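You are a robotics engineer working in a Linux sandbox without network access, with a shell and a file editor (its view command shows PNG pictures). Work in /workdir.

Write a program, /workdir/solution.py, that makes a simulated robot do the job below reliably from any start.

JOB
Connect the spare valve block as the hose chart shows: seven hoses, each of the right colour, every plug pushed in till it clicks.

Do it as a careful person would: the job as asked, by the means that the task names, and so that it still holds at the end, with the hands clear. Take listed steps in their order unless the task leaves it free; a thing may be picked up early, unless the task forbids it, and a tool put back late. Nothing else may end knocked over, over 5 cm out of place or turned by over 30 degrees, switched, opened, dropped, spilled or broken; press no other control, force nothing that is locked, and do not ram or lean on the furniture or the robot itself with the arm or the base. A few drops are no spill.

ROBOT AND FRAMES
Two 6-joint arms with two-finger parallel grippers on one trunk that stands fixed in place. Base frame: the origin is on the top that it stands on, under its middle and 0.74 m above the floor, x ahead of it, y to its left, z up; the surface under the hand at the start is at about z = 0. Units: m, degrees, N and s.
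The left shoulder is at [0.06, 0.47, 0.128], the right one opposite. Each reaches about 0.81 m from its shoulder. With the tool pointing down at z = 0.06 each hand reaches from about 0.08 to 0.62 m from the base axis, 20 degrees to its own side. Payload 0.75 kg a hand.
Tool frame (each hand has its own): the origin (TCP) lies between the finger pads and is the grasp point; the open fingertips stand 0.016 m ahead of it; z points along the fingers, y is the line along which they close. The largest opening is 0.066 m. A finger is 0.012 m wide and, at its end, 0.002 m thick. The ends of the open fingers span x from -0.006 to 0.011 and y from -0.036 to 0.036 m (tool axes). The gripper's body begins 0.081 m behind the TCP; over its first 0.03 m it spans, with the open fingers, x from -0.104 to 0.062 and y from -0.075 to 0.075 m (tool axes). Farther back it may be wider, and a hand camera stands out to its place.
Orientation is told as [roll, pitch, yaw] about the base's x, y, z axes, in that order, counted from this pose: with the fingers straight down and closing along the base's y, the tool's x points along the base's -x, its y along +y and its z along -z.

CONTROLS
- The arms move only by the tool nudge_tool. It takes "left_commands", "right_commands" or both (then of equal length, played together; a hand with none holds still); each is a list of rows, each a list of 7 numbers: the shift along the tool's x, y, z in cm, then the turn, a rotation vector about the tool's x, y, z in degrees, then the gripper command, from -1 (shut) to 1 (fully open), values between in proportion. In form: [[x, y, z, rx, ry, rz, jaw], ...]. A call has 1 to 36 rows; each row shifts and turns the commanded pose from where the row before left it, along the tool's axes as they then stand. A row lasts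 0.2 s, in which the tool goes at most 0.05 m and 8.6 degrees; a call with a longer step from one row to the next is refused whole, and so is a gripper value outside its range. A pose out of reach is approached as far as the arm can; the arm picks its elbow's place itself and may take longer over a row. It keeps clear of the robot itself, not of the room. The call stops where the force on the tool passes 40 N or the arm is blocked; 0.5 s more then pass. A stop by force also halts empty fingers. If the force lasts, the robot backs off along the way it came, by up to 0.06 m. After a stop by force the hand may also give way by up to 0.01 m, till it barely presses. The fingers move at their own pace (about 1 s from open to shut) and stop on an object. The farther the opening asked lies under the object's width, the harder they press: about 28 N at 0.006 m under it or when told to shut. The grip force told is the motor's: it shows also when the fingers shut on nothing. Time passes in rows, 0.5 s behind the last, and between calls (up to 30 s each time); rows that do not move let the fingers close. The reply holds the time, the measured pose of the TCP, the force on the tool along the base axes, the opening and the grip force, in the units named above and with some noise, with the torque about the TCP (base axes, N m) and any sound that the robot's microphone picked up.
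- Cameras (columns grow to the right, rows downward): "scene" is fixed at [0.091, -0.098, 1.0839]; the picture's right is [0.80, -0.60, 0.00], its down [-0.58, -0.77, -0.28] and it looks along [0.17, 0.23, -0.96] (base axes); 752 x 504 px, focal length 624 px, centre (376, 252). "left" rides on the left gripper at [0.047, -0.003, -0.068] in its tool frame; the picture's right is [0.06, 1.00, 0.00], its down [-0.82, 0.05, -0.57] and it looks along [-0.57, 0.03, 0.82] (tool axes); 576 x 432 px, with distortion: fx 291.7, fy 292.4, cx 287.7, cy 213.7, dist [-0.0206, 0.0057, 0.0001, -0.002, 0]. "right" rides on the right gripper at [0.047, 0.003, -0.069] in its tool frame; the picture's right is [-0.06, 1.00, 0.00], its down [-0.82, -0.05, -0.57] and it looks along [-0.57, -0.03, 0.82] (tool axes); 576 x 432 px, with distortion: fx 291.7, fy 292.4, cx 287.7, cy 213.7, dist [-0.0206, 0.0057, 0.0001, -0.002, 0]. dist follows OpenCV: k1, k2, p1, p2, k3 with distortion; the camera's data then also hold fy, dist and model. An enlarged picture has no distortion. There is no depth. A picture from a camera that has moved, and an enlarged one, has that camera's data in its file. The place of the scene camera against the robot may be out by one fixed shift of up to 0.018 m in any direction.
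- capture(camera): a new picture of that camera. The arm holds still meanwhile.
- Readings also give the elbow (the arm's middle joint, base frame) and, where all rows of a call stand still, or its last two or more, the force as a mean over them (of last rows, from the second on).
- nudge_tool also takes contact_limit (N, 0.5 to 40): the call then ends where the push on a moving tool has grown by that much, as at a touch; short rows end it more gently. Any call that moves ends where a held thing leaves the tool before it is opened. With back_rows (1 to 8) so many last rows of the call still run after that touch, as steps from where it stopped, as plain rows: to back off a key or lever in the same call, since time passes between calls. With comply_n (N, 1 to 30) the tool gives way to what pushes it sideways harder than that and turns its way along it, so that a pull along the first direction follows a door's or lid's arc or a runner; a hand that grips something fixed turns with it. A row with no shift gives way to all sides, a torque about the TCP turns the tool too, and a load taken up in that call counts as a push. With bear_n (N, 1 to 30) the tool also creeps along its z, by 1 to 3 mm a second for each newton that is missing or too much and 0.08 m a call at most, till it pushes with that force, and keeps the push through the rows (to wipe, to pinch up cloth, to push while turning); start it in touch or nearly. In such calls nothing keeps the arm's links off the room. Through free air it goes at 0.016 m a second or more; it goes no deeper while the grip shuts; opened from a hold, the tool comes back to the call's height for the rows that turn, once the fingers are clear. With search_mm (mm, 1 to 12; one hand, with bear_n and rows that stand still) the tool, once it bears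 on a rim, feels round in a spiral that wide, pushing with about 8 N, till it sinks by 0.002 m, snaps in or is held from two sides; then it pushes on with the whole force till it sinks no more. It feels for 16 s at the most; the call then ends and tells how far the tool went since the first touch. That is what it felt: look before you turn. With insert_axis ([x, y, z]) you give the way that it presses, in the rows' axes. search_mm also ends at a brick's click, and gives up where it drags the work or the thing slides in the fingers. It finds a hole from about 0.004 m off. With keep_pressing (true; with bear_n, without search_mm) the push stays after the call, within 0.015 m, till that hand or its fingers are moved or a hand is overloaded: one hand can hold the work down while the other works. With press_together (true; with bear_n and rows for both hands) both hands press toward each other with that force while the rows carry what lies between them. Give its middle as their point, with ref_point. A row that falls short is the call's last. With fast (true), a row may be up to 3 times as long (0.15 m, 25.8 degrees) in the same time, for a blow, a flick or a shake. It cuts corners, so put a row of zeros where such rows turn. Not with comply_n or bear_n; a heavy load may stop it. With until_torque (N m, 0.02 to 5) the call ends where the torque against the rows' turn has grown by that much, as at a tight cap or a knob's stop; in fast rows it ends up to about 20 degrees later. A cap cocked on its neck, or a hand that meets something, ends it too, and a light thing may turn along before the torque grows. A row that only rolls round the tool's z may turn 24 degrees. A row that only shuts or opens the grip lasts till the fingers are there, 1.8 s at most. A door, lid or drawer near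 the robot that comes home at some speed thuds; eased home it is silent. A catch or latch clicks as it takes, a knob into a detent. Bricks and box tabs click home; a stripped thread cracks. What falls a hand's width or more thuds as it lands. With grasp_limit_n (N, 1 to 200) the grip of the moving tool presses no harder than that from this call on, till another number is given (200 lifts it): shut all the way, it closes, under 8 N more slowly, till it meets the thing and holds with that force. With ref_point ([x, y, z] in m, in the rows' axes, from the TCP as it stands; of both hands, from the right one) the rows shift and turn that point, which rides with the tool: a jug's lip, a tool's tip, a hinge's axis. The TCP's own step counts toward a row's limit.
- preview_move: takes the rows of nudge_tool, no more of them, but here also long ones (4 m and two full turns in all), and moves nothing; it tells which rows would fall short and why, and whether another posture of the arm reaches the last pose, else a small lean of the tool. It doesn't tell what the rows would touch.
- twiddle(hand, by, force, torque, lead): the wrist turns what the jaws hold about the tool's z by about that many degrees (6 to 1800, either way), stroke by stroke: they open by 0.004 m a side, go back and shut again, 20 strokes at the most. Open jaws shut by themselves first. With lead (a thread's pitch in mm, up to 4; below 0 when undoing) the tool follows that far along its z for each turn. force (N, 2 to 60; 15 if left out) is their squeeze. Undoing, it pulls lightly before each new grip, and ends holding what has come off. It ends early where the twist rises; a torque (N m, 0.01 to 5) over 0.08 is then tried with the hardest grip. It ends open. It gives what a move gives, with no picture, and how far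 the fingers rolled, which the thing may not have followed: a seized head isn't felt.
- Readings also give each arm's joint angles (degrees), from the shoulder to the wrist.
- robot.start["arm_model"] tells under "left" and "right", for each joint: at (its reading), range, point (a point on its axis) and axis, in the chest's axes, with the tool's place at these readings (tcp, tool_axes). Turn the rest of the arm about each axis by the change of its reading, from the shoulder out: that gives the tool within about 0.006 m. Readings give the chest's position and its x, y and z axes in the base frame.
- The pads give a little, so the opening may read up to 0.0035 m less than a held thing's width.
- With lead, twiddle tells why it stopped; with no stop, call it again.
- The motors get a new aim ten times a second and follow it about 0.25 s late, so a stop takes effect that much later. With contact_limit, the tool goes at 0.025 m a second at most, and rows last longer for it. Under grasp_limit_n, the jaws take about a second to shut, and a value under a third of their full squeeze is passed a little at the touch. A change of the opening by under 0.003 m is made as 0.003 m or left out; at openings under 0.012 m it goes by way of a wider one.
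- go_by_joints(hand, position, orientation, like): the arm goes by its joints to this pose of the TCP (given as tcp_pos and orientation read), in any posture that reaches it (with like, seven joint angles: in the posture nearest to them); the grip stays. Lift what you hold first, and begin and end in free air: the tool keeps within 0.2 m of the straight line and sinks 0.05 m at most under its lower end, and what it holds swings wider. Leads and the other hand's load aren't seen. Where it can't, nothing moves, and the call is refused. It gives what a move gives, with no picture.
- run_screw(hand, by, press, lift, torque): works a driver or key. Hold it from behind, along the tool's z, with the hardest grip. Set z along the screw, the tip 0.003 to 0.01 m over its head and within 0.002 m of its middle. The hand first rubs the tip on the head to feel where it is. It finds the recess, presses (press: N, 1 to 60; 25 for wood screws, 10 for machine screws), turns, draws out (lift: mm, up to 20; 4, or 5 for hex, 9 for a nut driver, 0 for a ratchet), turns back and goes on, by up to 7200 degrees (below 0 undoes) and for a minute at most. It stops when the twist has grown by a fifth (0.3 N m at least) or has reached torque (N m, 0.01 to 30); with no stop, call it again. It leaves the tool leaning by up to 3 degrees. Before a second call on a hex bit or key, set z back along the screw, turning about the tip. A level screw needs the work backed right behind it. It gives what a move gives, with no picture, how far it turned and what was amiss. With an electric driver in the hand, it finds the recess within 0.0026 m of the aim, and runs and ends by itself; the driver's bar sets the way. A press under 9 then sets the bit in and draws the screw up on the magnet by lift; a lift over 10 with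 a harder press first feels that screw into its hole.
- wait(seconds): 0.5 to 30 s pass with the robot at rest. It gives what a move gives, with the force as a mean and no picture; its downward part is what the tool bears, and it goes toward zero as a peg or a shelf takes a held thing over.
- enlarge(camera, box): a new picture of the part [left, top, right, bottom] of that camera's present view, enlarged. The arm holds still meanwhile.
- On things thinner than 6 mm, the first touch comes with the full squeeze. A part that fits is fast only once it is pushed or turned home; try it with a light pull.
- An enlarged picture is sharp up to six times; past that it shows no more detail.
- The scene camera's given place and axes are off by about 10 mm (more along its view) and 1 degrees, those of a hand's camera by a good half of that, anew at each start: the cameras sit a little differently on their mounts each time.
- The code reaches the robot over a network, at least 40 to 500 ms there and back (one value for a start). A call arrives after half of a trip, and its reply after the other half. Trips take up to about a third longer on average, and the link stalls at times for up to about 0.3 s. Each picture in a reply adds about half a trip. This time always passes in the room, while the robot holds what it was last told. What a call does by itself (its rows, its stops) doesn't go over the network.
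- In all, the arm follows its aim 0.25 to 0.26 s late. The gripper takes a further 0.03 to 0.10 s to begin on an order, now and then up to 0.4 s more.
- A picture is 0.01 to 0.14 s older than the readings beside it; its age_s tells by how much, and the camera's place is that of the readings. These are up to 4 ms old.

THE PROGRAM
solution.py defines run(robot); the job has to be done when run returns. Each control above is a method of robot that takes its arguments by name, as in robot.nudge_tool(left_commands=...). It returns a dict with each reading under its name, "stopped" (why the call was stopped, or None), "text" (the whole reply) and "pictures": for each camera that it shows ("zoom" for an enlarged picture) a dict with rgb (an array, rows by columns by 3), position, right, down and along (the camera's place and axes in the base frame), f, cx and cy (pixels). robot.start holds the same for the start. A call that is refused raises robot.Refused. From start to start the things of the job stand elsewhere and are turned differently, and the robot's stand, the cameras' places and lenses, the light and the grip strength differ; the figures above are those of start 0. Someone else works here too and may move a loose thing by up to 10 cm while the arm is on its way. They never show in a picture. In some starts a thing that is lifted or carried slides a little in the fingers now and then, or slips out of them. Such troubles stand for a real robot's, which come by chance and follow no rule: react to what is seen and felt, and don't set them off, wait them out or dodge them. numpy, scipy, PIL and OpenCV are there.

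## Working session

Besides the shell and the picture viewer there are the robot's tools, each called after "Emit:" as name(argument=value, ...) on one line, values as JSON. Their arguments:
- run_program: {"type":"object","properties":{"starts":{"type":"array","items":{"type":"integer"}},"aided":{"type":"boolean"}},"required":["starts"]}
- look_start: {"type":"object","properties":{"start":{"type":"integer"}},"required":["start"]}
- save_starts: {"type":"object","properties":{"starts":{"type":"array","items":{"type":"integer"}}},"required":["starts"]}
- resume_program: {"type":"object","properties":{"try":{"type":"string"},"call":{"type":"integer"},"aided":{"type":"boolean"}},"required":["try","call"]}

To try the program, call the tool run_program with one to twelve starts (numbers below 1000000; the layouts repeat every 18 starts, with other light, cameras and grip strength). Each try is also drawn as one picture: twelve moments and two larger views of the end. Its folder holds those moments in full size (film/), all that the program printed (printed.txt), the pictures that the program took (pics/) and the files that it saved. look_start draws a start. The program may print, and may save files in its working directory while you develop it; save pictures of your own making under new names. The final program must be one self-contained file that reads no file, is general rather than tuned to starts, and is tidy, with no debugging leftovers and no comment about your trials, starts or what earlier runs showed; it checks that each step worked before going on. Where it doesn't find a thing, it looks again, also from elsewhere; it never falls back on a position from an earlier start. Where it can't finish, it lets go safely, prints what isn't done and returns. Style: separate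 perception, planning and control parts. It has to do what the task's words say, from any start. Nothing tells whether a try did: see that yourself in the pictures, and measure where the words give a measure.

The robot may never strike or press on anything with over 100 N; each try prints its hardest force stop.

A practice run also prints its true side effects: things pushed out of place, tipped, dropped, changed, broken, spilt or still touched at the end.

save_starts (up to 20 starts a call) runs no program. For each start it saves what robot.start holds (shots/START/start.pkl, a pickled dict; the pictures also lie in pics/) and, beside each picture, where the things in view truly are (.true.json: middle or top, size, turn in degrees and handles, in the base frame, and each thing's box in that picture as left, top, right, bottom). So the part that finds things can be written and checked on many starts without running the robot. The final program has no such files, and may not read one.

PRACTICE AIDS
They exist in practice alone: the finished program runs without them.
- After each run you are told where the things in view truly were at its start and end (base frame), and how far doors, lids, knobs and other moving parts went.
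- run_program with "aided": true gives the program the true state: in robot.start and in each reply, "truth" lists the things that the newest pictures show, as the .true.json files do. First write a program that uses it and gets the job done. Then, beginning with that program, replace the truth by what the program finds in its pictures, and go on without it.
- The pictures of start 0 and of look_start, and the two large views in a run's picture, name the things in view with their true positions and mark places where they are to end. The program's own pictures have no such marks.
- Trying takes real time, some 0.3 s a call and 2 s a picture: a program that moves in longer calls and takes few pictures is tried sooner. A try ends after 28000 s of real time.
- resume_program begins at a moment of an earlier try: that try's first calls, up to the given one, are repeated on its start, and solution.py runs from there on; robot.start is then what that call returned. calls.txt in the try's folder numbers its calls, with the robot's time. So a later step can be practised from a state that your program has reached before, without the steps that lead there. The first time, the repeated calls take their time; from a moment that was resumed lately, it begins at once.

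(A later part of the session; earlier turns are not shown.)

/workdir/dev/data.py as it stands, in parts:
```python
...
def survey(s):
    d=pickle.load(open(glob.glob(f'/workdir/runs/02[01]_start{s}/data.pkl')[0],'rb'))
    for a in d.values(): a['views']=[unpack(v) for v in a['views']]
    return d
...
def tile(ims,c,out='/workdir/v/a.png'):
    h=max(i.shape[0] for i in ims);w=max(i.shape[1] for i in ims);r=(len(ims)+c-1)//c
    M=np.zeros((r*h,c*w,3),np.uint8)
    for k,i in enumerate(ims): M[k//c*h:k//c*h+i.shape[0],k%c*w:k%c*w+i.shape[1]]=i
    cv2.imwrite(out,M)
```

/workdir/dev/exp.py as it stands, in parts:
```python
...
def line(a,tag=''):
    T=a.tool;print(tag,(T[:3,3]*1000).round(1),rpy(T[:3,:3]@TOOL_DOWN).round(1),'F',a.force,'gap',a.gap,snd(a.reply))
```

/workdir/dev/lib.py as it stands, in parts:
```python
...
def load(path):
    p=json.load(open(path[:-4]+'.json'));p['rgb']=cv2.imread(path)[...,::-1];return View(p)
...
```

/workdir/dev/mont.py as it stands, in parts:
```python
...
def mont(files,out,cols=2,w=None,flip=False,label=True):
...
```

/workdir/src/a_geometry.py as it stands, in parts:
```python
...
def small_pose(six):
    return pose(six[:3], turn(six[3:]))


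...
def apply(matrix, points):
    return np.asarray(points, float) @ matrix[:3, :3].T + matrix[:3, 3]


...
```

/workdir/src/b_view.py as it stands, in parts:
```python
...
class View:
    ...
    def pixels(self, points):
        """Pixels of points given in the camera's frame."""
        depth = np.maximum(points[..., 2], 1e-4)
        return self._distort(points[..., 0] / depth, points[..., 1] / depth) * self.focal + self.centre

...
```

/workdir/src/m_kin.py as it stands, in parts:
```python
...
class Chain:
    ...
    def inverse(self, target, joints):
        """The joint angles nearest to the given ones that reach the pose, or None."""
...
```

```bash
cd /workdir && cat src/c_block.py src/m_kin.py src/n_arm.py
```

```text
# ----------------------------------------------------------------------------
# Perception: the valve block
# Its frame: origin in the mouth of port 4, x into the ports, y to the left, z up.
# ----------------------------------------------------------------------------

PITCH = 0.034
LOWER_ROW_HEIGHT = 0.034
UPPER_ROW = np.array([0.0555, 0.0, 0.0655])
NUMBERS, LETTERS = "1234567", "ABCDEFG"
PORTS = {name: np.array([0.0, (3 - i) * PITCH, 0.0]) + UPPER_ROW * (row is LETTERS)
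         for row in (NUMBERS, LETTERS) for i, name in enumerate(row)}
MARK_STEP = 0.0005


class Mark:
    """A flat feature of the block that can be matched in a picture."""

    def __init__(self, kind, port, offset, on_top=False):
        self.kind, self.port = kind, port
        self.centre = PORTS[port] + offset
        self.across = np.array([0.0, 1.0, 0.0])
        self.along = np.array([1.0, 0.0, 0.0]) if on_top else UP
        self.normal = UP if on_top else np.array([-1.0, 0.0, 0.0])
        self.channel = {"ring": blueness, "yellow": yellowness, "white": lightness, "button": redness}[kind]
        self.half = {"ring": (0.011, 0.011), "button": (0.006, 0.006)}.get(kind, (0.012, 0.0095))
        x, y, _ = np.moveaxis(plane_grid(0, *np.eye(3)[:2], *self.half, MARK_STEP), -1, 0)
        radius = np.hypot(x, y)
        inside = {"ring": np.minimum(0.009 - radius, radius - 0.0055),
                  "button": 0.003 - radius}.get(kind, np.minimum(0.009 - abs(x), 0.0072 - abs(y)))
        self.template = np.clip(0.5 + inside / 0.001, 0, 1).astype(np.float32)

    def match(self, view, block, reach):
        """Pixel and quality of this mark near where the block's pose (in the camera) puts it."""
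        centre = apply(block, self.centre)
        if -unit(centre) @ block[:3, :3] @ self.normal < 0.25 or not view.shows(view.pixels(centre), 4):
            return None
        grid = plane_grid(self.centre, self.across, self.along, self.half[0] + reach, self.half[1] + reach, MARK_STEP)
        patch = self.channel(view.sample(apply(block, grid))[0])
        if self.kind in ("yellow", "white"):
            patch = cv2.morphologyEx(patch, cv2.MORPH_CLOSE, np.ones((9, 9), np.uint8))
        found = peak(cv2.matchTemplate(patch, self.template, cv2.TM_CCOEFF_NORMED))
        if found is None or found[1] < 0.8:
            return None
        shift = found[0] * MARK_STEP - reach
        return view.pixels(apply(block, self.centre + shift[0] * self.across + shift[1] * self.along)), found[1]


MARKS = ([Mark("ring", port, 0.0) for port in PORTS]
         + [Mark("yellow", port, [0, 0, 0.0192]) for port in LETTERS]
         + [Mark("yellow", port, [0.0118, 0, 0.030], on_top=True) for port in LETTERS]
         + [Mark("white", port, [0, 0, -0.0192]) for port in NUMBERS]
         + [Mark("button", port, [0.0383, 0, 0.0285], on_top=True) for port in NUMBERS])


def fit_block(view, guess, points, pixels, spread, noise=0.5):
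    """Robust pose of the block in the camera from matched points, held loosely to the guess."""
    points, pixels = np.array(points), np.array(pixels)
    pivot = pose(points.mean(0))

    def moved(six):
        return guess @ pivot @ small_pose(six) @ inverse(pivot)

    def misfit(six):
        return np.r_[((view.pixels(apply(moved(six), points)) - pixels) / noise).ravel(), six / spread]
    six = np.zeros(6)
    for scale in (20.0, 2.0):
        six = least_squares(misfit, six, loss="cauchy", f_scale=scale, x_scale=spread, max_nfev=25).x
    block = moved(six)
    return block, np.linalg.norm(view.pixels(apply(block, points)) - pixels, axis=1)


def track_block(view, guess, reach=0.013):
    """Refine the block's pose in the camera. Returns it with the marks that agree, or None."""
    block, spread = guess, np.array([0.01] * 3 + [0.04] * 3)
    for reach in (reach, 0.004):
        found = [(mark, mark.match(view, block, reach)) for mark in MARKS]
        found = [(mark, hit[0]) for mark, hit in found if hit]
        if len(found) < 4:
            return None
        block, errors = fit_block(view, block, [m.centre for m, _ in found], [p for _, p in found], spread)
    good = [mark for (mark, _), error in zip(found, errors) if error < 1.5]
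    return (block, good) if len(good) >= 4 else None


def ring_centres(view):
    """Pixels of the closed blue rings in a picture."""
    blue = cv2.GaussianBlur(blueness(view.rgb), (0, 0), 0.7)
    centres = []
    for level in np.median(blue) + np.arange(0.2, 1.3, 0.15):
        contours, tree = cv2.findContours((blue > level).astype(np.uint8), cv2.RETR_CCOMP, cv2.CHAIN_APPROX_NONE)
        for contour, links in zip(contours, tree[0] if contours else []):
            area = cv2.contourArea(contour)
            if links[2] < 0 or not 60 < area < 6000 or not 0.15 < cv2.contourArea(contours[links[2]]) / area < 0.7:
                continue
            centre, axes, _ = cv2.fitEllipse(contour)
            if abs(area / (np.pi / 4 * axes[0] * axes[1]) - 1) < 0.06 and all(
                    np.linalg.norm(c - centre) > 4 for c in centres):
                centres.append(np.array(centre))
    return np.array(centres).reshape(-1, 2)


def find_block(view):
    """The block's pose in the camera with no guess; it counts only if both of its ends are seen."""
    rings = ring_centres(view)
    if len(rings) < 7:
        return None
    rays = view.rays(rings) @ view.reported[:3, :3].T
    eye, model = view.reported[:3, 3], np.array(list(PORTS.values()))
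    gaps = np.linalg.norm(rings[:, None] - rings, axis=2) + np.eye(len(rings)) * 1e6
    spread, best = np.array([0.03] * 3 + [0.15] * 3), (0, None)
    for a in np.argsort(np.linalg.norm(rings - rings.mean(0), axis=1))[:5]:
        pair = sorted([a, int(np.argmin(gaps[a]))], key=lambda i: -rays[i, 1] / np.linalg.norm(rays[i]))
        level = rays[pair] / np.linalg.norm(rays[pair].mean(0))
        left, right = eye + level * PITCH / np.linalg.norm(level[0] - level[1])
        for port in NUMBERS[:-1] + LETTERS[:-1]:
            block, matched = inverse(view.reported) @ pose(left - PORTS[port]), []
            for gate in (0.4, 0.4, 0.25, 0.1):
                distance = np.linalg.norm(view.pixels(apply(block, model))[:, None] - rings, axis=2)
                matched = np.flatnonzero(distance.min(1) < gate * gaps[a].min())
                if len(matched) < 3:
                    break
                block, _ = fit_block(view, block, model[matched], rings[distance.argmin(1)[matched]], spread, 2.0)
            if len(matched) > best[0] and {0, 6} <= set(matched % 7):
                best = (len(matched), block)
    tracked = track_block(view, best[1]) if best[0] >= 7 else None
    return tracked if tracked and len(tracked[1]) >= 16 else None


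# ----------------------------------------------------------------------------
# Control: one arm
# ----------------------------------------------------------------------------

MOVING_JOINTS = [0, 1, 3, 4, 5, 6]
SHOULDER = 1
FULL_GAP = 0.066


class Chain:
    """Forward and inverse kinematics from the robot's own arm model."""

    def __init__(self, start, side):
        model = start["arm_model"][side]
        chest = pose(start["chest position"], Rotation.from_matrix(np.transpose(start["chest axes"])).as_matrix())
        self.rest = np.radians(model["at"])[MOVING_JOINTS]
        self.limits = np.radians(model["range"])[MOVING_JOINTS]
        self.points = apply(chest, model["point"])[MOVING_JOINTS]
        self.axes = np.array([unit(chest[:3, :3] @ model["axis"][j]) for j in MOVING_JOINTS])
        self.cross = np.array([np.cross(np.eye(3), axis) for axis in self.axes])
        self.tool = chest @ pose(model["tcp"], Rotation.from_matrix(np.transpose(model["tool_axes"])).as_matrix())

    def frames(self, joints):
        frames = [np.eye(4)]
        for angle, cross, point in zip(joints - self.rest, self.cross, self.points):
            rotation = np.eye(3) + np.sin(angle) * cross + (1 - np.cos(angle)) * cross @ cross
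            frames.append(frames[-1] @ pose(point - rotation @ point, rotation))
        return np.array(frames[1:])

    def forward(self, joints):
        return self.frames(joints)[-1] @ self.tool

    def jacobian(self, joints):
        frames = self.frames(joints)
        axes = np.einsum("nij,nj->ni", frames[:, :3, :3], self.axes)
        points = np.einsum("nij,nj->ni", frames[:, :3, :3], self.points) + frames[:, :3, 3]
        return np.vstack([np.cross(axes, (frames[-1] @ self.tool)[:3, 3] - points).T, axes.T])

    def inverse(self, target, joints):
        """The joint angles nearest to the given ones that reach the pose, or None."""
        for _ in range(40):
            error = difference(target, self.forward(joints))
            if np.abs(error).max() < 1e-5:
                return joints
            jacobian = self.jacobian(joints)
            step = np.linalg.solve(jacobian.T @ jacobian + 1e-5 * np.eye(6), jacobian.T @ error)
            joints = joints + step * min(1.0, 0.4 / np.abs(step).max())
        return None

    def margin(self, joints):
        """How far, in degrees, the nearest joint is from its limit."""
        return np.degrees(np.minimum(joints - self.limits[:, 0], self.limits[:, 1] - joints).min())


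def between(start, end, shift, degrees):
    """Evenly spaced poses after the start up to the end, in steps no longer than those given."""
    six = difference(end, start)
    count = max(1, int(np.ceil(max(np.linalg.norm(six[:3]) / shift, np.degrees(np.linalg.norm(six[3:])) / degrees))))
    return [pose(start[:3, 3] + six[:3] * t, turn(six[3:] * t) @ start[:3, :3]) for t in np.arange(1, count + 1) / count]


class OutOfReach(Exception):
    pass


class Arm:
    """Moves one arm in true coordinates: it allows for joint offsets and for friction in the joints."""

    def __init__(self, robot, side):
        self.robot, self.side = robot, side
        self.sign = 1.0 if side == "left" else -1.0
        self.chain = Chain(robot.start, side)
        self.offsets = np.zeros(6)
        self.mount_error = np.zeros(6)
        self.jaw = 1.0
        self.joints = self.chain.rest
        self._read(robot.start)
        self.aim = self.chain.forward(self.joints)
        self.moving = np.zeros(6)
        camera = View(robot.start["pictures"][side]).reported
        self.given_mount = pose([0.047, -0.003 * self.sign, -0.0686], self.aim[:3, :3].T @ camera[:3, :3])
        self.camera_bias = camera[:3, 3] - (self.aim @ self.given_mount)[:3, 3]

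    def _read(self, reply):
        def own(name):
            return np.array(reply[f"{self.side}_{name}"], float)
        coarse = np.radians(own("joint angles"))[MOVING_JOINTS]
        read = pose(own("tcp_pos"), euler(*own("orientation")) @ TOOL_DOWN)
        weights = np.array([1e4] * 3 + [1e3] * 3)
        rows = np.vstack([self.chain.jacobian(coarse) * weights[:, None], np.eye(6) * 1e3])
        misfit = np.r_[difference(read, self.chain.forward(coarse)) * weights, np.zeros(6)]
        self.joints = coarse + np.linalg.lstsq(rows, misfit, rcond=None)[0]
        self.force, self.gap = own("force"), float(own("finger_gap"))
        self.reply = reply

    @property
    def tool(self):
        return self.chain.forward(self.joints + self.offsets)

    @property
    def mount(self):
        return self.given_mount @ small_pose(self.mount_error)

    def look(self, box=None):
        """A new picture from the hand's camera, with the joint angles and the camera pose that go with it."""
        if box is None:
            view = View(self.robot.capture(camera=self.side)["pictures"][self.side])
        else:
            view = View(self.robot.enlarge(camera=self.side, box=[int(b) for b in box])["pictures"]["zoom"])
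        read = pose(-self.camera_bias) @ view.reported @ inverse(self.given_mount)
        joints = self.chain.inverse(read, self.joints)
        view.joints = self.joints = self.joints if joints is None else joints
        view.camera = self.tool @ self.mount
        return view

    def solve(self, waypoints, shift=0.03, degrees=6.0, joints=None):
        """Joint readings along straight lines through the waypoints; raises OutOfReach."""
        joints = (self.joints if joints is None else joints) + self.offsets
        here, path = self.chain.forward(joints), []
        for waypoint in waypoints:
            for here in between(here, waypoint, shift, degrees):
                joints = self.chain.inverse(here, joints)
                if joints is None or self.chain.margin(joints - self.offsets) < 2.0:
                    raise OutOfReach(f"the {self.side} arm cannot reach {here[:3, 3].round(3)}")
                path.append(joints - self.offsets)
        return path

    def lag(self, joints, moving):
        """How far each joint's command has to lead it so that it moves in the given sense."""
        reach = np.linalg.norm((self.chain.forward(joints)[:3, 3] - self.chain.points[0])[:2])
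        forward = np.array([0.12, 0.75, 0.35, 0.35, 0.3, 0.15])
        backward = np.array([0.12, max(0.3, 3.7 * reach - 0.55), 0.4, 0.05, 0.35, 0.15])
        return np.radians(np.where(moving > 0, forward, backward) * moving)

    def send(self, aims, still=0, **options):
        """Run through commanded poses, in as few calls as they fit. Returns why it stopped, or None."""
        rows = []
        for target in list(aims) + [aims[-1] if aims else self.aim] * still:
            for aim in between(self.aim, target, 0.048, 8.4):
                step = inverse(self.aim) @ aim
                rows.append([*(step[:3, 3] * 100).tolist(), *np.degrees(turn_vector(step[:3, :3])).tolist(), self.jaw])
                self.aim = aim
        for first in range(0, len(rows), 36):
            self._read(self.robot.nudge_tool(**{f"{self.side}_commands": rows[first:first + 36]}, **options))
            if self.reply["stopped"]:
                self.aim, self.moving = self.chain.forward(self.joints), np.zeros(6)
                return self.reply["stopped"]
        return None

    def follow(self, path, still=0, **options):
        """Run along a path of joint readings, leading each joint by its friction."""
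        aims, last = [], self.joints
        for joints in path:
            self.moving = np.where(np.abs(joints - last) > np.radians(0.1), np.sign(joints - last), self.moving)
            aims.append(self.chain.forward(joints + self.lag(joints, self.moving)))
            last = joints
        return self.send(aims, still, **options)

    def move(self, *waypoints, shift=0.03, degrees=6.0, still=0, **options):
        return self.follow(self.solve(waypoints, shift, degrees), still, **options)

    def settle(self, target, tolerance=0.001, tries=6):
        """Creep up on a nearby pose. Small errors are taken out with the shoulder, which sticks most, at rest."""
        for _ in range(tries):
            error = difference(target, self.tool)
            if np.linalg.norm(error[:3]) < tolerance and np.linalg.norm(error[3:]) < np.radians(1.5):
                return True
            weights = np.array([1.0] * 3 + [0.03] * 3)
            jacobian = self.chain.jacobian(self.joints + self.offsets) * weights[:, None]
            step = np.linalg.lstsq(jacobian, error * weights, rcond=None)[0]
            if abs(step[SHOULDER]) < np.radians(0.7):
                jacobian[:, SHOULDER] = 0.0
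                step = np.linalg.lstsq(jacobian, error * weights, rcond=None)[0]
            command = self.chain.inverse(self.aim, self.joints)
            lead = (self.joints if command is None else command) - self.joints
            sense = np.where(np.abs(step) > np.radians(0.03), np.sign(step), 0.0)
            needed = 0.7 * self.lag(self.joints, sense)
            lead = np.where(sense * (needed - lead) > 0, needed, lead)
            if sense[SHOULDER] == 0:
                lead[SHOULDER] = np.clip(lead[SHOULDER], np.radians(-0.8), np.radians(0.2))
            self.moving = np.where(sense != 0, sense, self.moving)
            if self.send([self.chain.forward(self.joints + step + lead)], still=1):
                return False
        return np.linalg.norm(difference(target, self.tool)[:3]) < tolerance

    def grip(self, gap):
        self.jaw = float(np.clip(2 * gap / FULL_GAP - 1, -1, 1))
        self.send([], still=1)


class Calibration:
    """Fits an arm's joint offsets, its camera's mount and the block's place to its views of the block."""

    SPREAD = np.r_[1e-4, np.radians([0.7, 1.0, 2.5, 2.5, 2.5]), [0.007] * 3, np.radians([0.7] * 3), 0.1, 0.1, 0.001, 0.3]

    def __init__(self, arm):
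        self.arm, self.sightings = arm, []
        self.values, self.block = np.zeros(16), None

    def _block(self, values):
        return pose(self.first + values[12:15], turn(UP * values[15]))

    def _misfit(self, scaled):
        values, arm = scaled * self.SPREAD, self.arm
        mount, block = arm.given_mount @ small_pose(values[6:12]), self._block(values)
        weights = np.array([1 / 0.0006] * 3 + [1 / np.radians(0.25)] * 3)
        errors = [difference(arm.chain.forward(joints + values[:6]) @ mount @ seen, block) * weights
                  for joints, seen in self.sightings]
        return np.concatenate([e / (1 + e @ e / 60) ** 0.25 for e in errors] + [scaled])

    def add(self, view, seen):
        if not self.sightings:
            self.first = np.r_[(view.camera @ seen)[:2, 3], LOWER_ROW_HEIGHT]
        self.sightings.append((view.joints, seen))
        self.values = least_squares(self._misfit, self.values / self.SPREAD, max_nfev=15).x * self.SPREAD
        self.arm.offsets, self.arm.mount_error = self.values[:6], self.values[6:12]
        self.block = self._block(self.values)
```

```bash
cd /workdir && cat dev/lib.py dev/exp.py dev/data.py dev/mont.py solution.py
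```

```text
import glob,json,pickle,sys,os,time
sys.path.insert(0,'/workdir/dev')
for _f in sorted(glob.glob('/workdir/src/[a-y]_*.py')): exec(compile(open(_f).read(),_f,'exec'))
from mont import mont
from plot import plot,grid
np.set_printoptions(precision=4,suppress=True,linewidth=160)
def load(path):
    p=json.load(open(path[:-4]+'.json'));p['rgb']=cv2.imread(path)[...,::-1];return View(p)
def bgr(v): return np.ascontiguousarray(np.clip(v.rgb if hasattr(v,'rgb') else v,0,255).astype(np.uint8)[...,::-1])
def rpy(R): return Rotation.from_matrix(R).as_euler('xyz',degrees=True)
def drawblock(im,v,B,good=()):
    for m in MARKS:
        p=v.pixels(apply(B,m.centre))
        if v.shows(p): cv2.circle(im,tuple(np.round(p*8).astype(int)),16,(0,255,0) if m in good else (0,0,255),-1,cv2.LINE_AA,3)
    return im
from lib import *
from kin import Log
def TP(p,r=0,pi=0,y=0): return pose(p,euler(r,pi,y)@TOOL_DOWN)
def show(a,tag=''):
    T=a.tool;print(tag,a.reply['time_s'],T[:3,3],rpy(T[:3,:3]@TOOL_DOWN).round(1),'F',a.force,'gap',a.gap,a.reply['stopped'],extra(a.reply))
def extra(o): return [l for l in o['text'].split('\n') if not l.startswith(('left_','right_','time_s','chest','left joints','right joints','truth'))]
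def calibrate(A,verbose=False):
    s=A.sign;c=Calibration(A);log=[]
    for p,e in [([0.24,0.10,0.16],[0,-50,-22]),([0.22,0.03,0.14],[0,-45,0]),([0.22,-0.02,0.14],[-10,-30,0])]:
        A.move(TP([p[0],p[1]*s,p[2]],e[0]*s,e[1],e[2]*s),shift=0.045,degrees=8,still=2);v=A.look();r=find_block(v)
        log.append(len(r[1]) if r else 0)
        if r: break
    c.add(v,r[0])
    for p,e in [([-0.14,0.15,0.09],[0,-20,-40]),([-0.11,0.06,0.14],[0,-8,0]),([-0.09,0.03,0.08],[-20,-35,0]),([-0.12,0.05,0.06],[10,-40,20])]:
        for dy in (0,0.02,0.04,0.06,0.08):
            try: path=A.solve([c.block@TP([p[0],(p[1]+dy)*s,p[2]],e[0]*s,e[1],e[2]*s)],0.045,8)
            except OutOfReach: continue
            if path[-1][2]>np.radians(40): break
        A.follow(path,still=2);v=A.look()
        g=inverse(v.camera)@c.block;r=track_block(v,g)
        if r and len(r[1])>=12:
            d=difference(r[0],g);log.append((len(r[1]),round(np.linalg.norm(d[:3])*1000,1)));c.add(v,r[0])
        else: log.append(None)
    c.log=log
    if verbose: print(A.side,log,'offs',np.degrees(A.offsets).round(1),'mount',A.mount_error,'block',c.block[:3,3],rpy(c.block[:3,:3]))
    return c
def plugs(o): return [t for t in o['truth'] if t['name']=='hose plug'] if isinstance(o['truth'],list) else [t for t in o['truth']['things'] if t['name']=='hose plug']
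def state(*a): pickle.dump(a,open('state.pkl','wb'))
def grasp_pose(P,yaw,lean=22,back=0.006): return pose(P,euler(0,0,yaw))@pose([-back,0,0])@TP([0,0,0],0,-lean,0)@pose([0,0,-0.011])
def truth(o):
    t=o['truth'];t=t if isinstance(t,list) else t['things']
    return [(x['centre'],x['yaw'],x['tilt']) for x in t if x['name']=='hose plug']
def scene(robot,P,r=120):
    sc=View(robot.start['pictures']['scene']) if 'scene' in robot.start['pictures'] else robot.sc
    p=sc.pixels(apply(inverse(sc.reported),P))
    return robot.enlarge(camera='scene',box=[max(0,int(p[0]-r)),max(0,int(p[1]-r*.67)),min(752,int(p[0]+r)),min(504,int(p[1]+r*.67))])
def restore(robot,d):
    A=Arm.__new__(Arm);A.__dict__.update(d);A.robot=robot;return A
def keep(A): return {k:v for k,v in A.__dict__.items() if k!='robot'}
def near(o,P):
    t=truth(o);return min(t,key=lambda x:np.linalg.norm(np.array(x[0])-P)) if t else None
def snd(o): return [l[:90] for l in extra(o) if 'stops so far' not in l]
def line(a,tag=''):
    T=a.tool;print(tag,(T[:3,3]*1000).round(1),rpy(T[:3,:3]@TOOL_DOWN).round(1),'F',a.force,'gap',a.gap,snd(a.reply))
from exp import *
def unpack(d):
    v=View.__new__(View);v.__dict__.update(d);v.rgb=v.rgb.astype(np.float32);return v
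def survey(s):
    d=pickle.load(open(glob.glob(f'/workdir/runs/02[01]_start{s}/data.pkl')[0],'rb'))
    for a in d.values(): a['views']=[unpack(v) for v in a['views']]
    return d
def true_plugs(s):
    out={}
    for f in glob.glob(f'/workdir/shots/{s}/pics/*.true.json'):
        col=None
        for t in json.load(open(f))['things']:
            if 'air hose' in t['name']: col=t['name'].split()[0]
            if t['name']=='hose plug': out[tuple(t['centre'])]=(t['yaw']+90,t['tilt'],col)
    return out
def ortho(v,x0,x1,y0,y1,step=0.001,z=0.007):
    g=plane_grid(np.array([(x0+x1)/2,(y0+y1)/2,z]),np.array([0,-1.,0]),np.array([-1.,0,0]),(y1-y0)/2,(x1-x0)/2,step)
    im,ok=v.sample(apply(inverse(v.camera),g));return im*ok[...,None]
def tile(ims,c,out='/workdir/v/a.png'):
    h=max(i.shape[0] for i in ims);w=max(i.shape[1] for i in ims);r=(len(ims)+c-1)//c
    M=np.zeros((r*h,c*w,3),np.uint8)
    for k,i in enumerate(ims): M[k//c*h:k//c*h+i.shape[0],k%c*w:k%c*w+i.shape[1]]=i
    cv2.imwrite(out,M)
import sys, cv2, numpy as np, os
def mont(files,out,cols=2,w=None,flip=False,label=True):
    ims=[]
    for f in files:
        im=cv2.imread(f) if isinstance(f,str) else f
        if flip: im=np.ascontiguousarray(im[::-1,::-1])
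        if w: im=cv2.resize(im,(w,int(im.shape[0]*w/im.shape[1])),interpolation=cv2.INTER_AREA if w<im.shape[1] else cv2.INTER_CUBIC)
        if label and isinstance(f,str): cv2.putText(im,os.path.basename(f)[:-4],(4,16),0,0.5,(0,255,0),1)
        ims.append(im)
    W=max(i.shape[1] for i in ims)
    rows=[]
    for k in range(0,len(ims),cols):
        r=ims[k:k+cols];H=max(i.shape[0] for i in r)
        c=np.zeros((H,W*cols,3),np.uint8)
        for j,i in enumerate(r): c[:i.shape[0],j*W:j*W+i.shape[1]]=i
        rows.append(c)
    cv2.imwrite(out,np.vstack(rows))
if __name__=='__main__':
    import argparse
    a=argparse.ArgumentParser();a.add_argument('f',nargs='+');a.add_argument('-o',default='/workdir/v/a.png');a.add_argument('-c',type=int,default=2);a.add_argument('-w',type=int);a.add_argument('-r',action='store_true')
    a=a.parse_args();mont(a.f,a.o,a.c,a.w,a.r)
import sys;sys.path.insert(0,'/workdir/dev')
from exp import *
def pack(v):
    d=dict(v.__dict__);d['rgb']=v.rgb.astype(np.uint8);return d
def run(robot):
    robot=Log(robot);out={}
    try: main(robot,out)
    finally: robot.save();pickle.dump(out,open('data.pkl','wb'))
def main(robot,out):
    L,R=Arm(robot,'left'),Arm(robot,'right')
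    def park(A): A.move(TP([0.2,0.42*A.sign,0.3],0,0,-20*A.sign),shift=0.045,degrees=8)
    park(R)
    for A in (L,R):
        s=A.sign;views=[];look=A.look
        def rec(box=None):
            v=look(box);views.append(v);return v
        A.look=rec
        c=calibrate(A);n=len(views)
        A.move(TP([0.27,0.10*s,0.2],0,-20,0))
        if s>0:
            A.move(TP([0.38,0.12,0.25],0,-35,-20),still=2);A.look()
            A.move(TP([0.45,0.20,0.22],0,-20,-50),still=2);A.look()
        for p,e in [([0.24,0.14*s,0.20],[0,8,0]),([0.24,0.32*s,0.20],[0,8,0]),([0.43,0.28*s,0.20],[0,5,0])]:
            A.move(TP(p,*e),shift=0.045,still=2);A.look()
        out[A.side]=dict(views=[pack(v) for v in views],n=n,block=c.block,values=c.values,sightings=c.sightings,log=c.log,arm={k:v for k,v in keep(A).items() if k not in('look','chain','reply')})
        park(A)
```

View /workdir/start0/pics/000_scene.png

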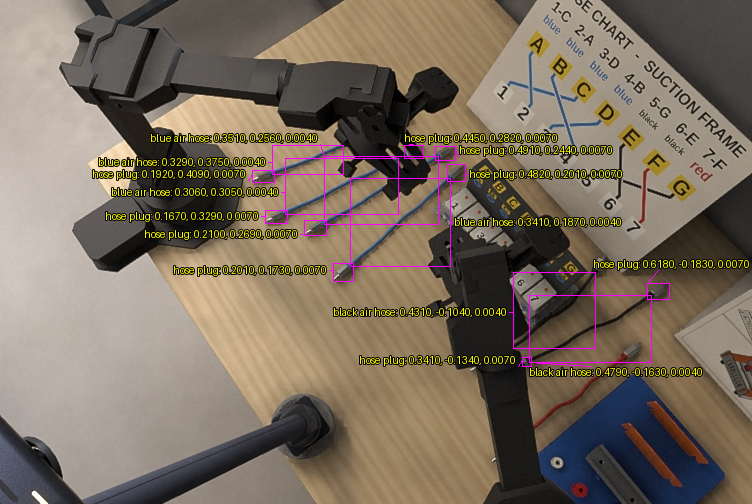

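```bash
cd /workdir && cat dev/kin.py && cat > dev/t7.py <<'E'
from data import *
d=survey(3)
ims=[bgr(v) for v in d['left']['views'][d['left']['n']:]]+[bgr(v) for v in d['right']['views'][d['right']['n']:]]
mont(ims,'/workdir/v/a.png',3,flip=True)
E
cd dev && python t7.py
```

```text
import numpy as np, pickle, atexit
from scipy.spatial.transform import Rotation as Rot
J6=[0,1,3,4,5,6]
class Kin:
    def __init__(s,start,name):
        m=start['arm_model'][name]
        s.at=np.radians(m['at'])[J6]; s.pt=np.array(m['point'])[J6]+start['chest position']
        ax=np.array(m['axis'])[J6]; s.ax=ax/np.linalg.norm(ax,axis=1)[:,None]
        s.tcp=np.array(m['tcp'])+start['chest position']; s.R=Rot.from_matrix(np.array(m['tool_axes']).T).as_matrix()
        s.rng=np.radians(m['range'])[J6]
    def fk(s,q,jac=False):
        R=np.eye(3);t=np.zeros(3);A=[];P=[]
        for i in range(6):
            A.append(R@s.ax[i]);P.append(R@s.pt[i]+t)
            Ri=Rot.from_rotvec(s.ax[i]*(q[i]-s.at[i])).as_matrix()
            t=t+R@(s.pt[i]-Ri@s.pt[i]);R=R@Ri
        p=R@s.tcp+t
        if not jac: return p,R@s.R
        A=np.array(A);P=np.array(P)
        return p,R@s.R,np.vstack([np.cross(A,p-P).T,A.T])
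    def ik(s,p,R,q):
        q=np.array(q,float)
        for _ in range(50):
            pp,RR,J=s.fk(q,True)
            e=np.r_[p-pp,Rot.from_matrix(R@RR.T).as_rotvec()]
            if np.abs(e).max()<1e-7: break
            d=np.linalg.solve(J.T@J+1e-6*np.eye(6),J.T@e)
            q+=d*min(1,0.3/np.abs(d).max())
        return q
class Log:
    def __init__(s,robot):
        s._r=robot;s.log=[('start',{},s.strip(robot.start))];s.start=robot.start;s.Refused=robot.Refused
    @staticmethod
    def strip(o):
        o=dict(o);o['pictures']={c:{k:v for k,v in p.items() if k!='rgb'} for c,p in o.get('pictures',{}).items()};return o
    def __getattr__(s,n):
        def f(**k):
            o=getattr(s._r,n)(**k);s.log.append((n,k,s.strip(o)));return o
        return f
    def save(s): pickle.dump(s.log,open('log.pkl','wb'))
```

View /workdir/v/a.png

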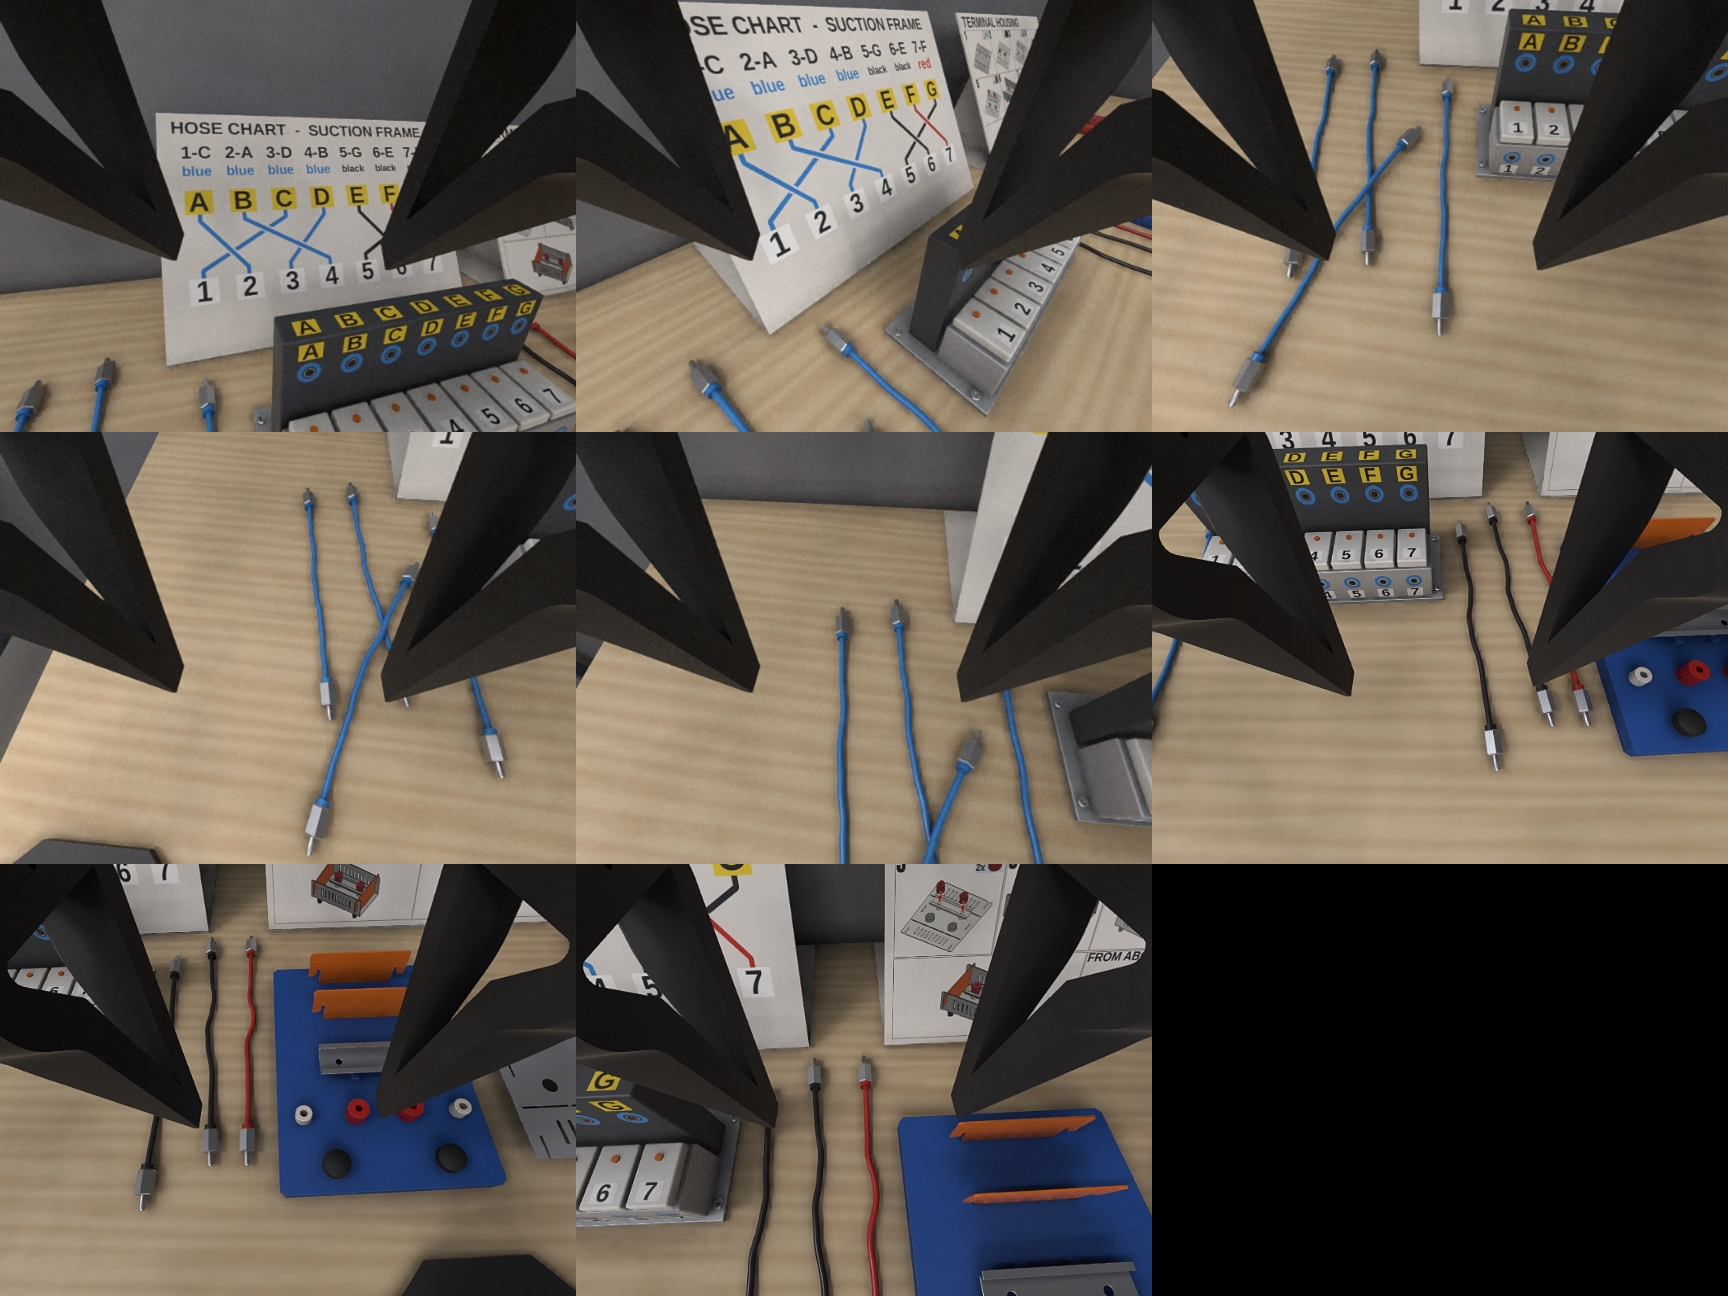

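```bash
cd /workdir && for r in 009 017 018; do echo $r; ls runs/${r}_start14/pics | grep png | tr '\n' ' '; echo; done; ls runs | tr '\n' ' '
```

```text
009
000_left.png 000_right.png 000_scene.png 004_left.png 006_left.png 009_left.png 011_left.png 014_left.png 020_left.png 025_left.png 027_left.png 028_zoom.png 030_zoom.png 033_zoom.png 036_zoom.png 038_zoom.png 041_zoom.png 042_left.png 043_zoom.png 
017
045_zoom.png 056_zoom.png 075_zoom.png 077_zoom.png 
018
078_zoom.png 085_left.png 086_zoom.png 092_zoom.png 094_zoom.png 096_zoom.png 099_zoom.png 101_zoom.png 103_zoom.png 106_zoom.png 107_zoom.png 108_left.png 
002_start1 003_start0 004_start0 005_start0 006_start0 006_start14 006_start9 007_start0 008_start14 009_start14 010_start14 011_start14 012_start14 013_start14 014_start14 015_start14 016_start14 017_start14 018_start14 019_start0 019_start1 019_start2 019_start3 019_start4 019_start5 019_start6 019_start7 019_start8 020_start0 020_start1 020_start2 020_start3 020_start4 020_start5 020_start6 020_start7 020_start8 021_start10 021_start11 021_start12 021_start13 021_start14 021_start15 021_start16 021_start17 021_start9 
```

```bash
cd /workdir && python dev/mont.py runs/009_start14/pics/{025_left,028_zoom,030_zoom,033_zoom,036_zoom,041_zoom}.png runs/018_start14/pics/{086_zoom,092_zoom,107_zoom}.png -c 3 -w 560 -r; python - <<'E'
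import json
print(json.load(open('/workdir/runs/009_start14/pics/033_zoom.json')))
import cv2
print(cv2.imread('/workdir/runs/009_start14/pics/033_zoom.png').shape)
E
```

```text
{'position': [0.1076, -0.8201, 0.3358], 'right': [0.9651, -0.262, 0.0], 'down': [-0.0544, -0.2003, -0.9782], 'along': [0.2563, 0.9441, -0.2075], 'f': 1274.0, 'cx': 451.2, 'cy': 206.9, 'age_s': 0.085}
(504, 752, 3)
```

View /workdir/v/a.png

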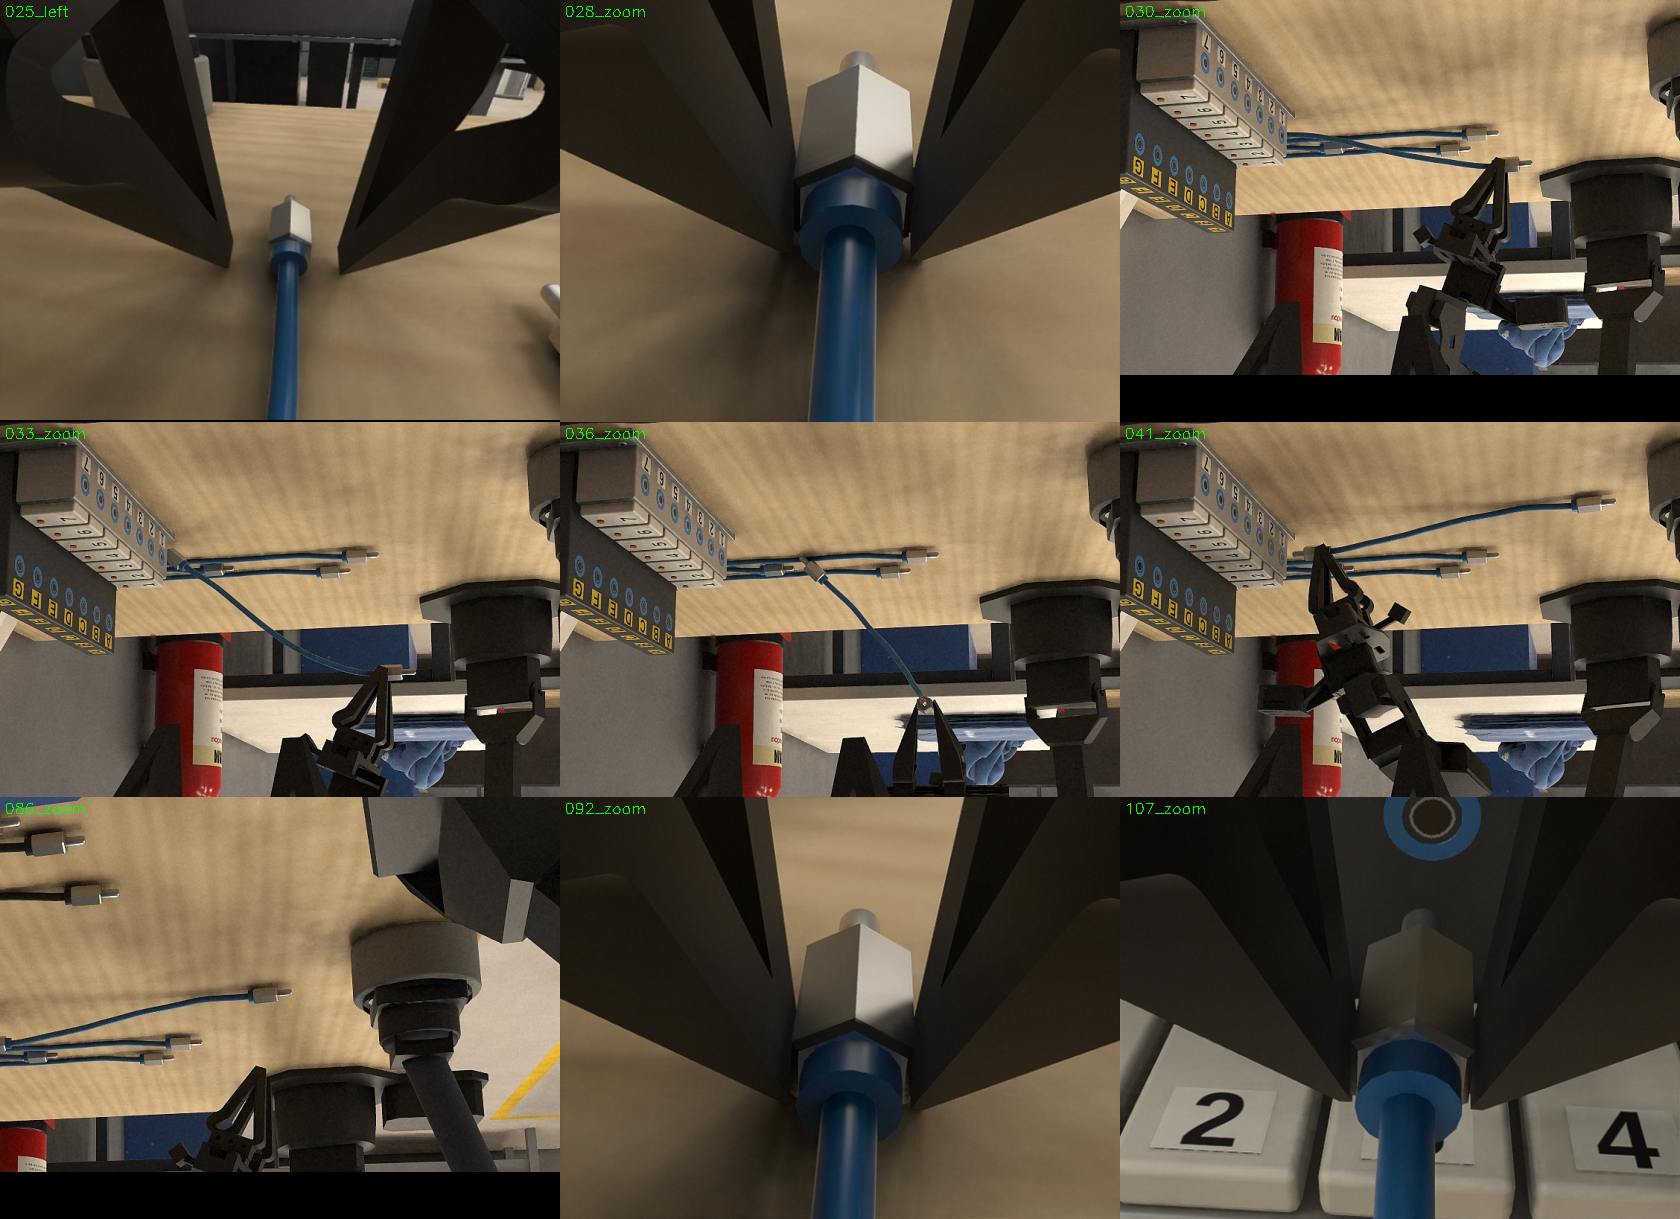

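```bash
cd /workdir/dev && cat > t7.py <<'E'
from data import *
ims=[]
for s in (3,7):
  d=survey(s)
  for side in ('left','right'):
    a=d[side];m=np.max([v.rgb for v in a['views']],0)
    im=bgr(np.clip(m*1.5,0,255));arm=a['arm'];mount=arm['given_mount']@small_pose(arm['mount_error']);v=a['views'][0]
    print(s,side,arm['mount_error'],arm['gap'])
    for sg in (1,-1):
        for p in [(-0.006,0.033,0.016),(0.006,0.033,0.016),(0.006,0.036,0.016),(-0.016,0.033,-0.02),(0.016,0.033,-0.02),(0.016,0.05,-0.02)]:
            q=v.pixels(apply(inverse(mount),np.array(p)*[1,sg,1]));cv2.circle(im,tuple(q.astype(int)),3,(0,255,0) if p[2]>0 else (0,0,255),-1)
    for x in range(0,576,50): cv2.line(im,(x,0),(x,6),(0,255,255));
    for x in range(0,432,50): cv2.line(im,(0,x),(6,x),(0,255,255));
    ims.append(im)
tile(ims,2)
E
python t7.py
```

```text
3 left [-0.0029  0.0001  0.0002  0.0106 -0.0024 -0.0024] 0.066
3 right [-0.0005 -0.0012 -0.0139  0.0043  0.0059  0.0028] 0.066
7 left [0.0004 0.0044 0.0025 0.0088 0.0065 0.0019] 0.066
7 right [-0.0041  0.002   0.0019 -0.0007 -0.0019 -0.0001] 0.066
```

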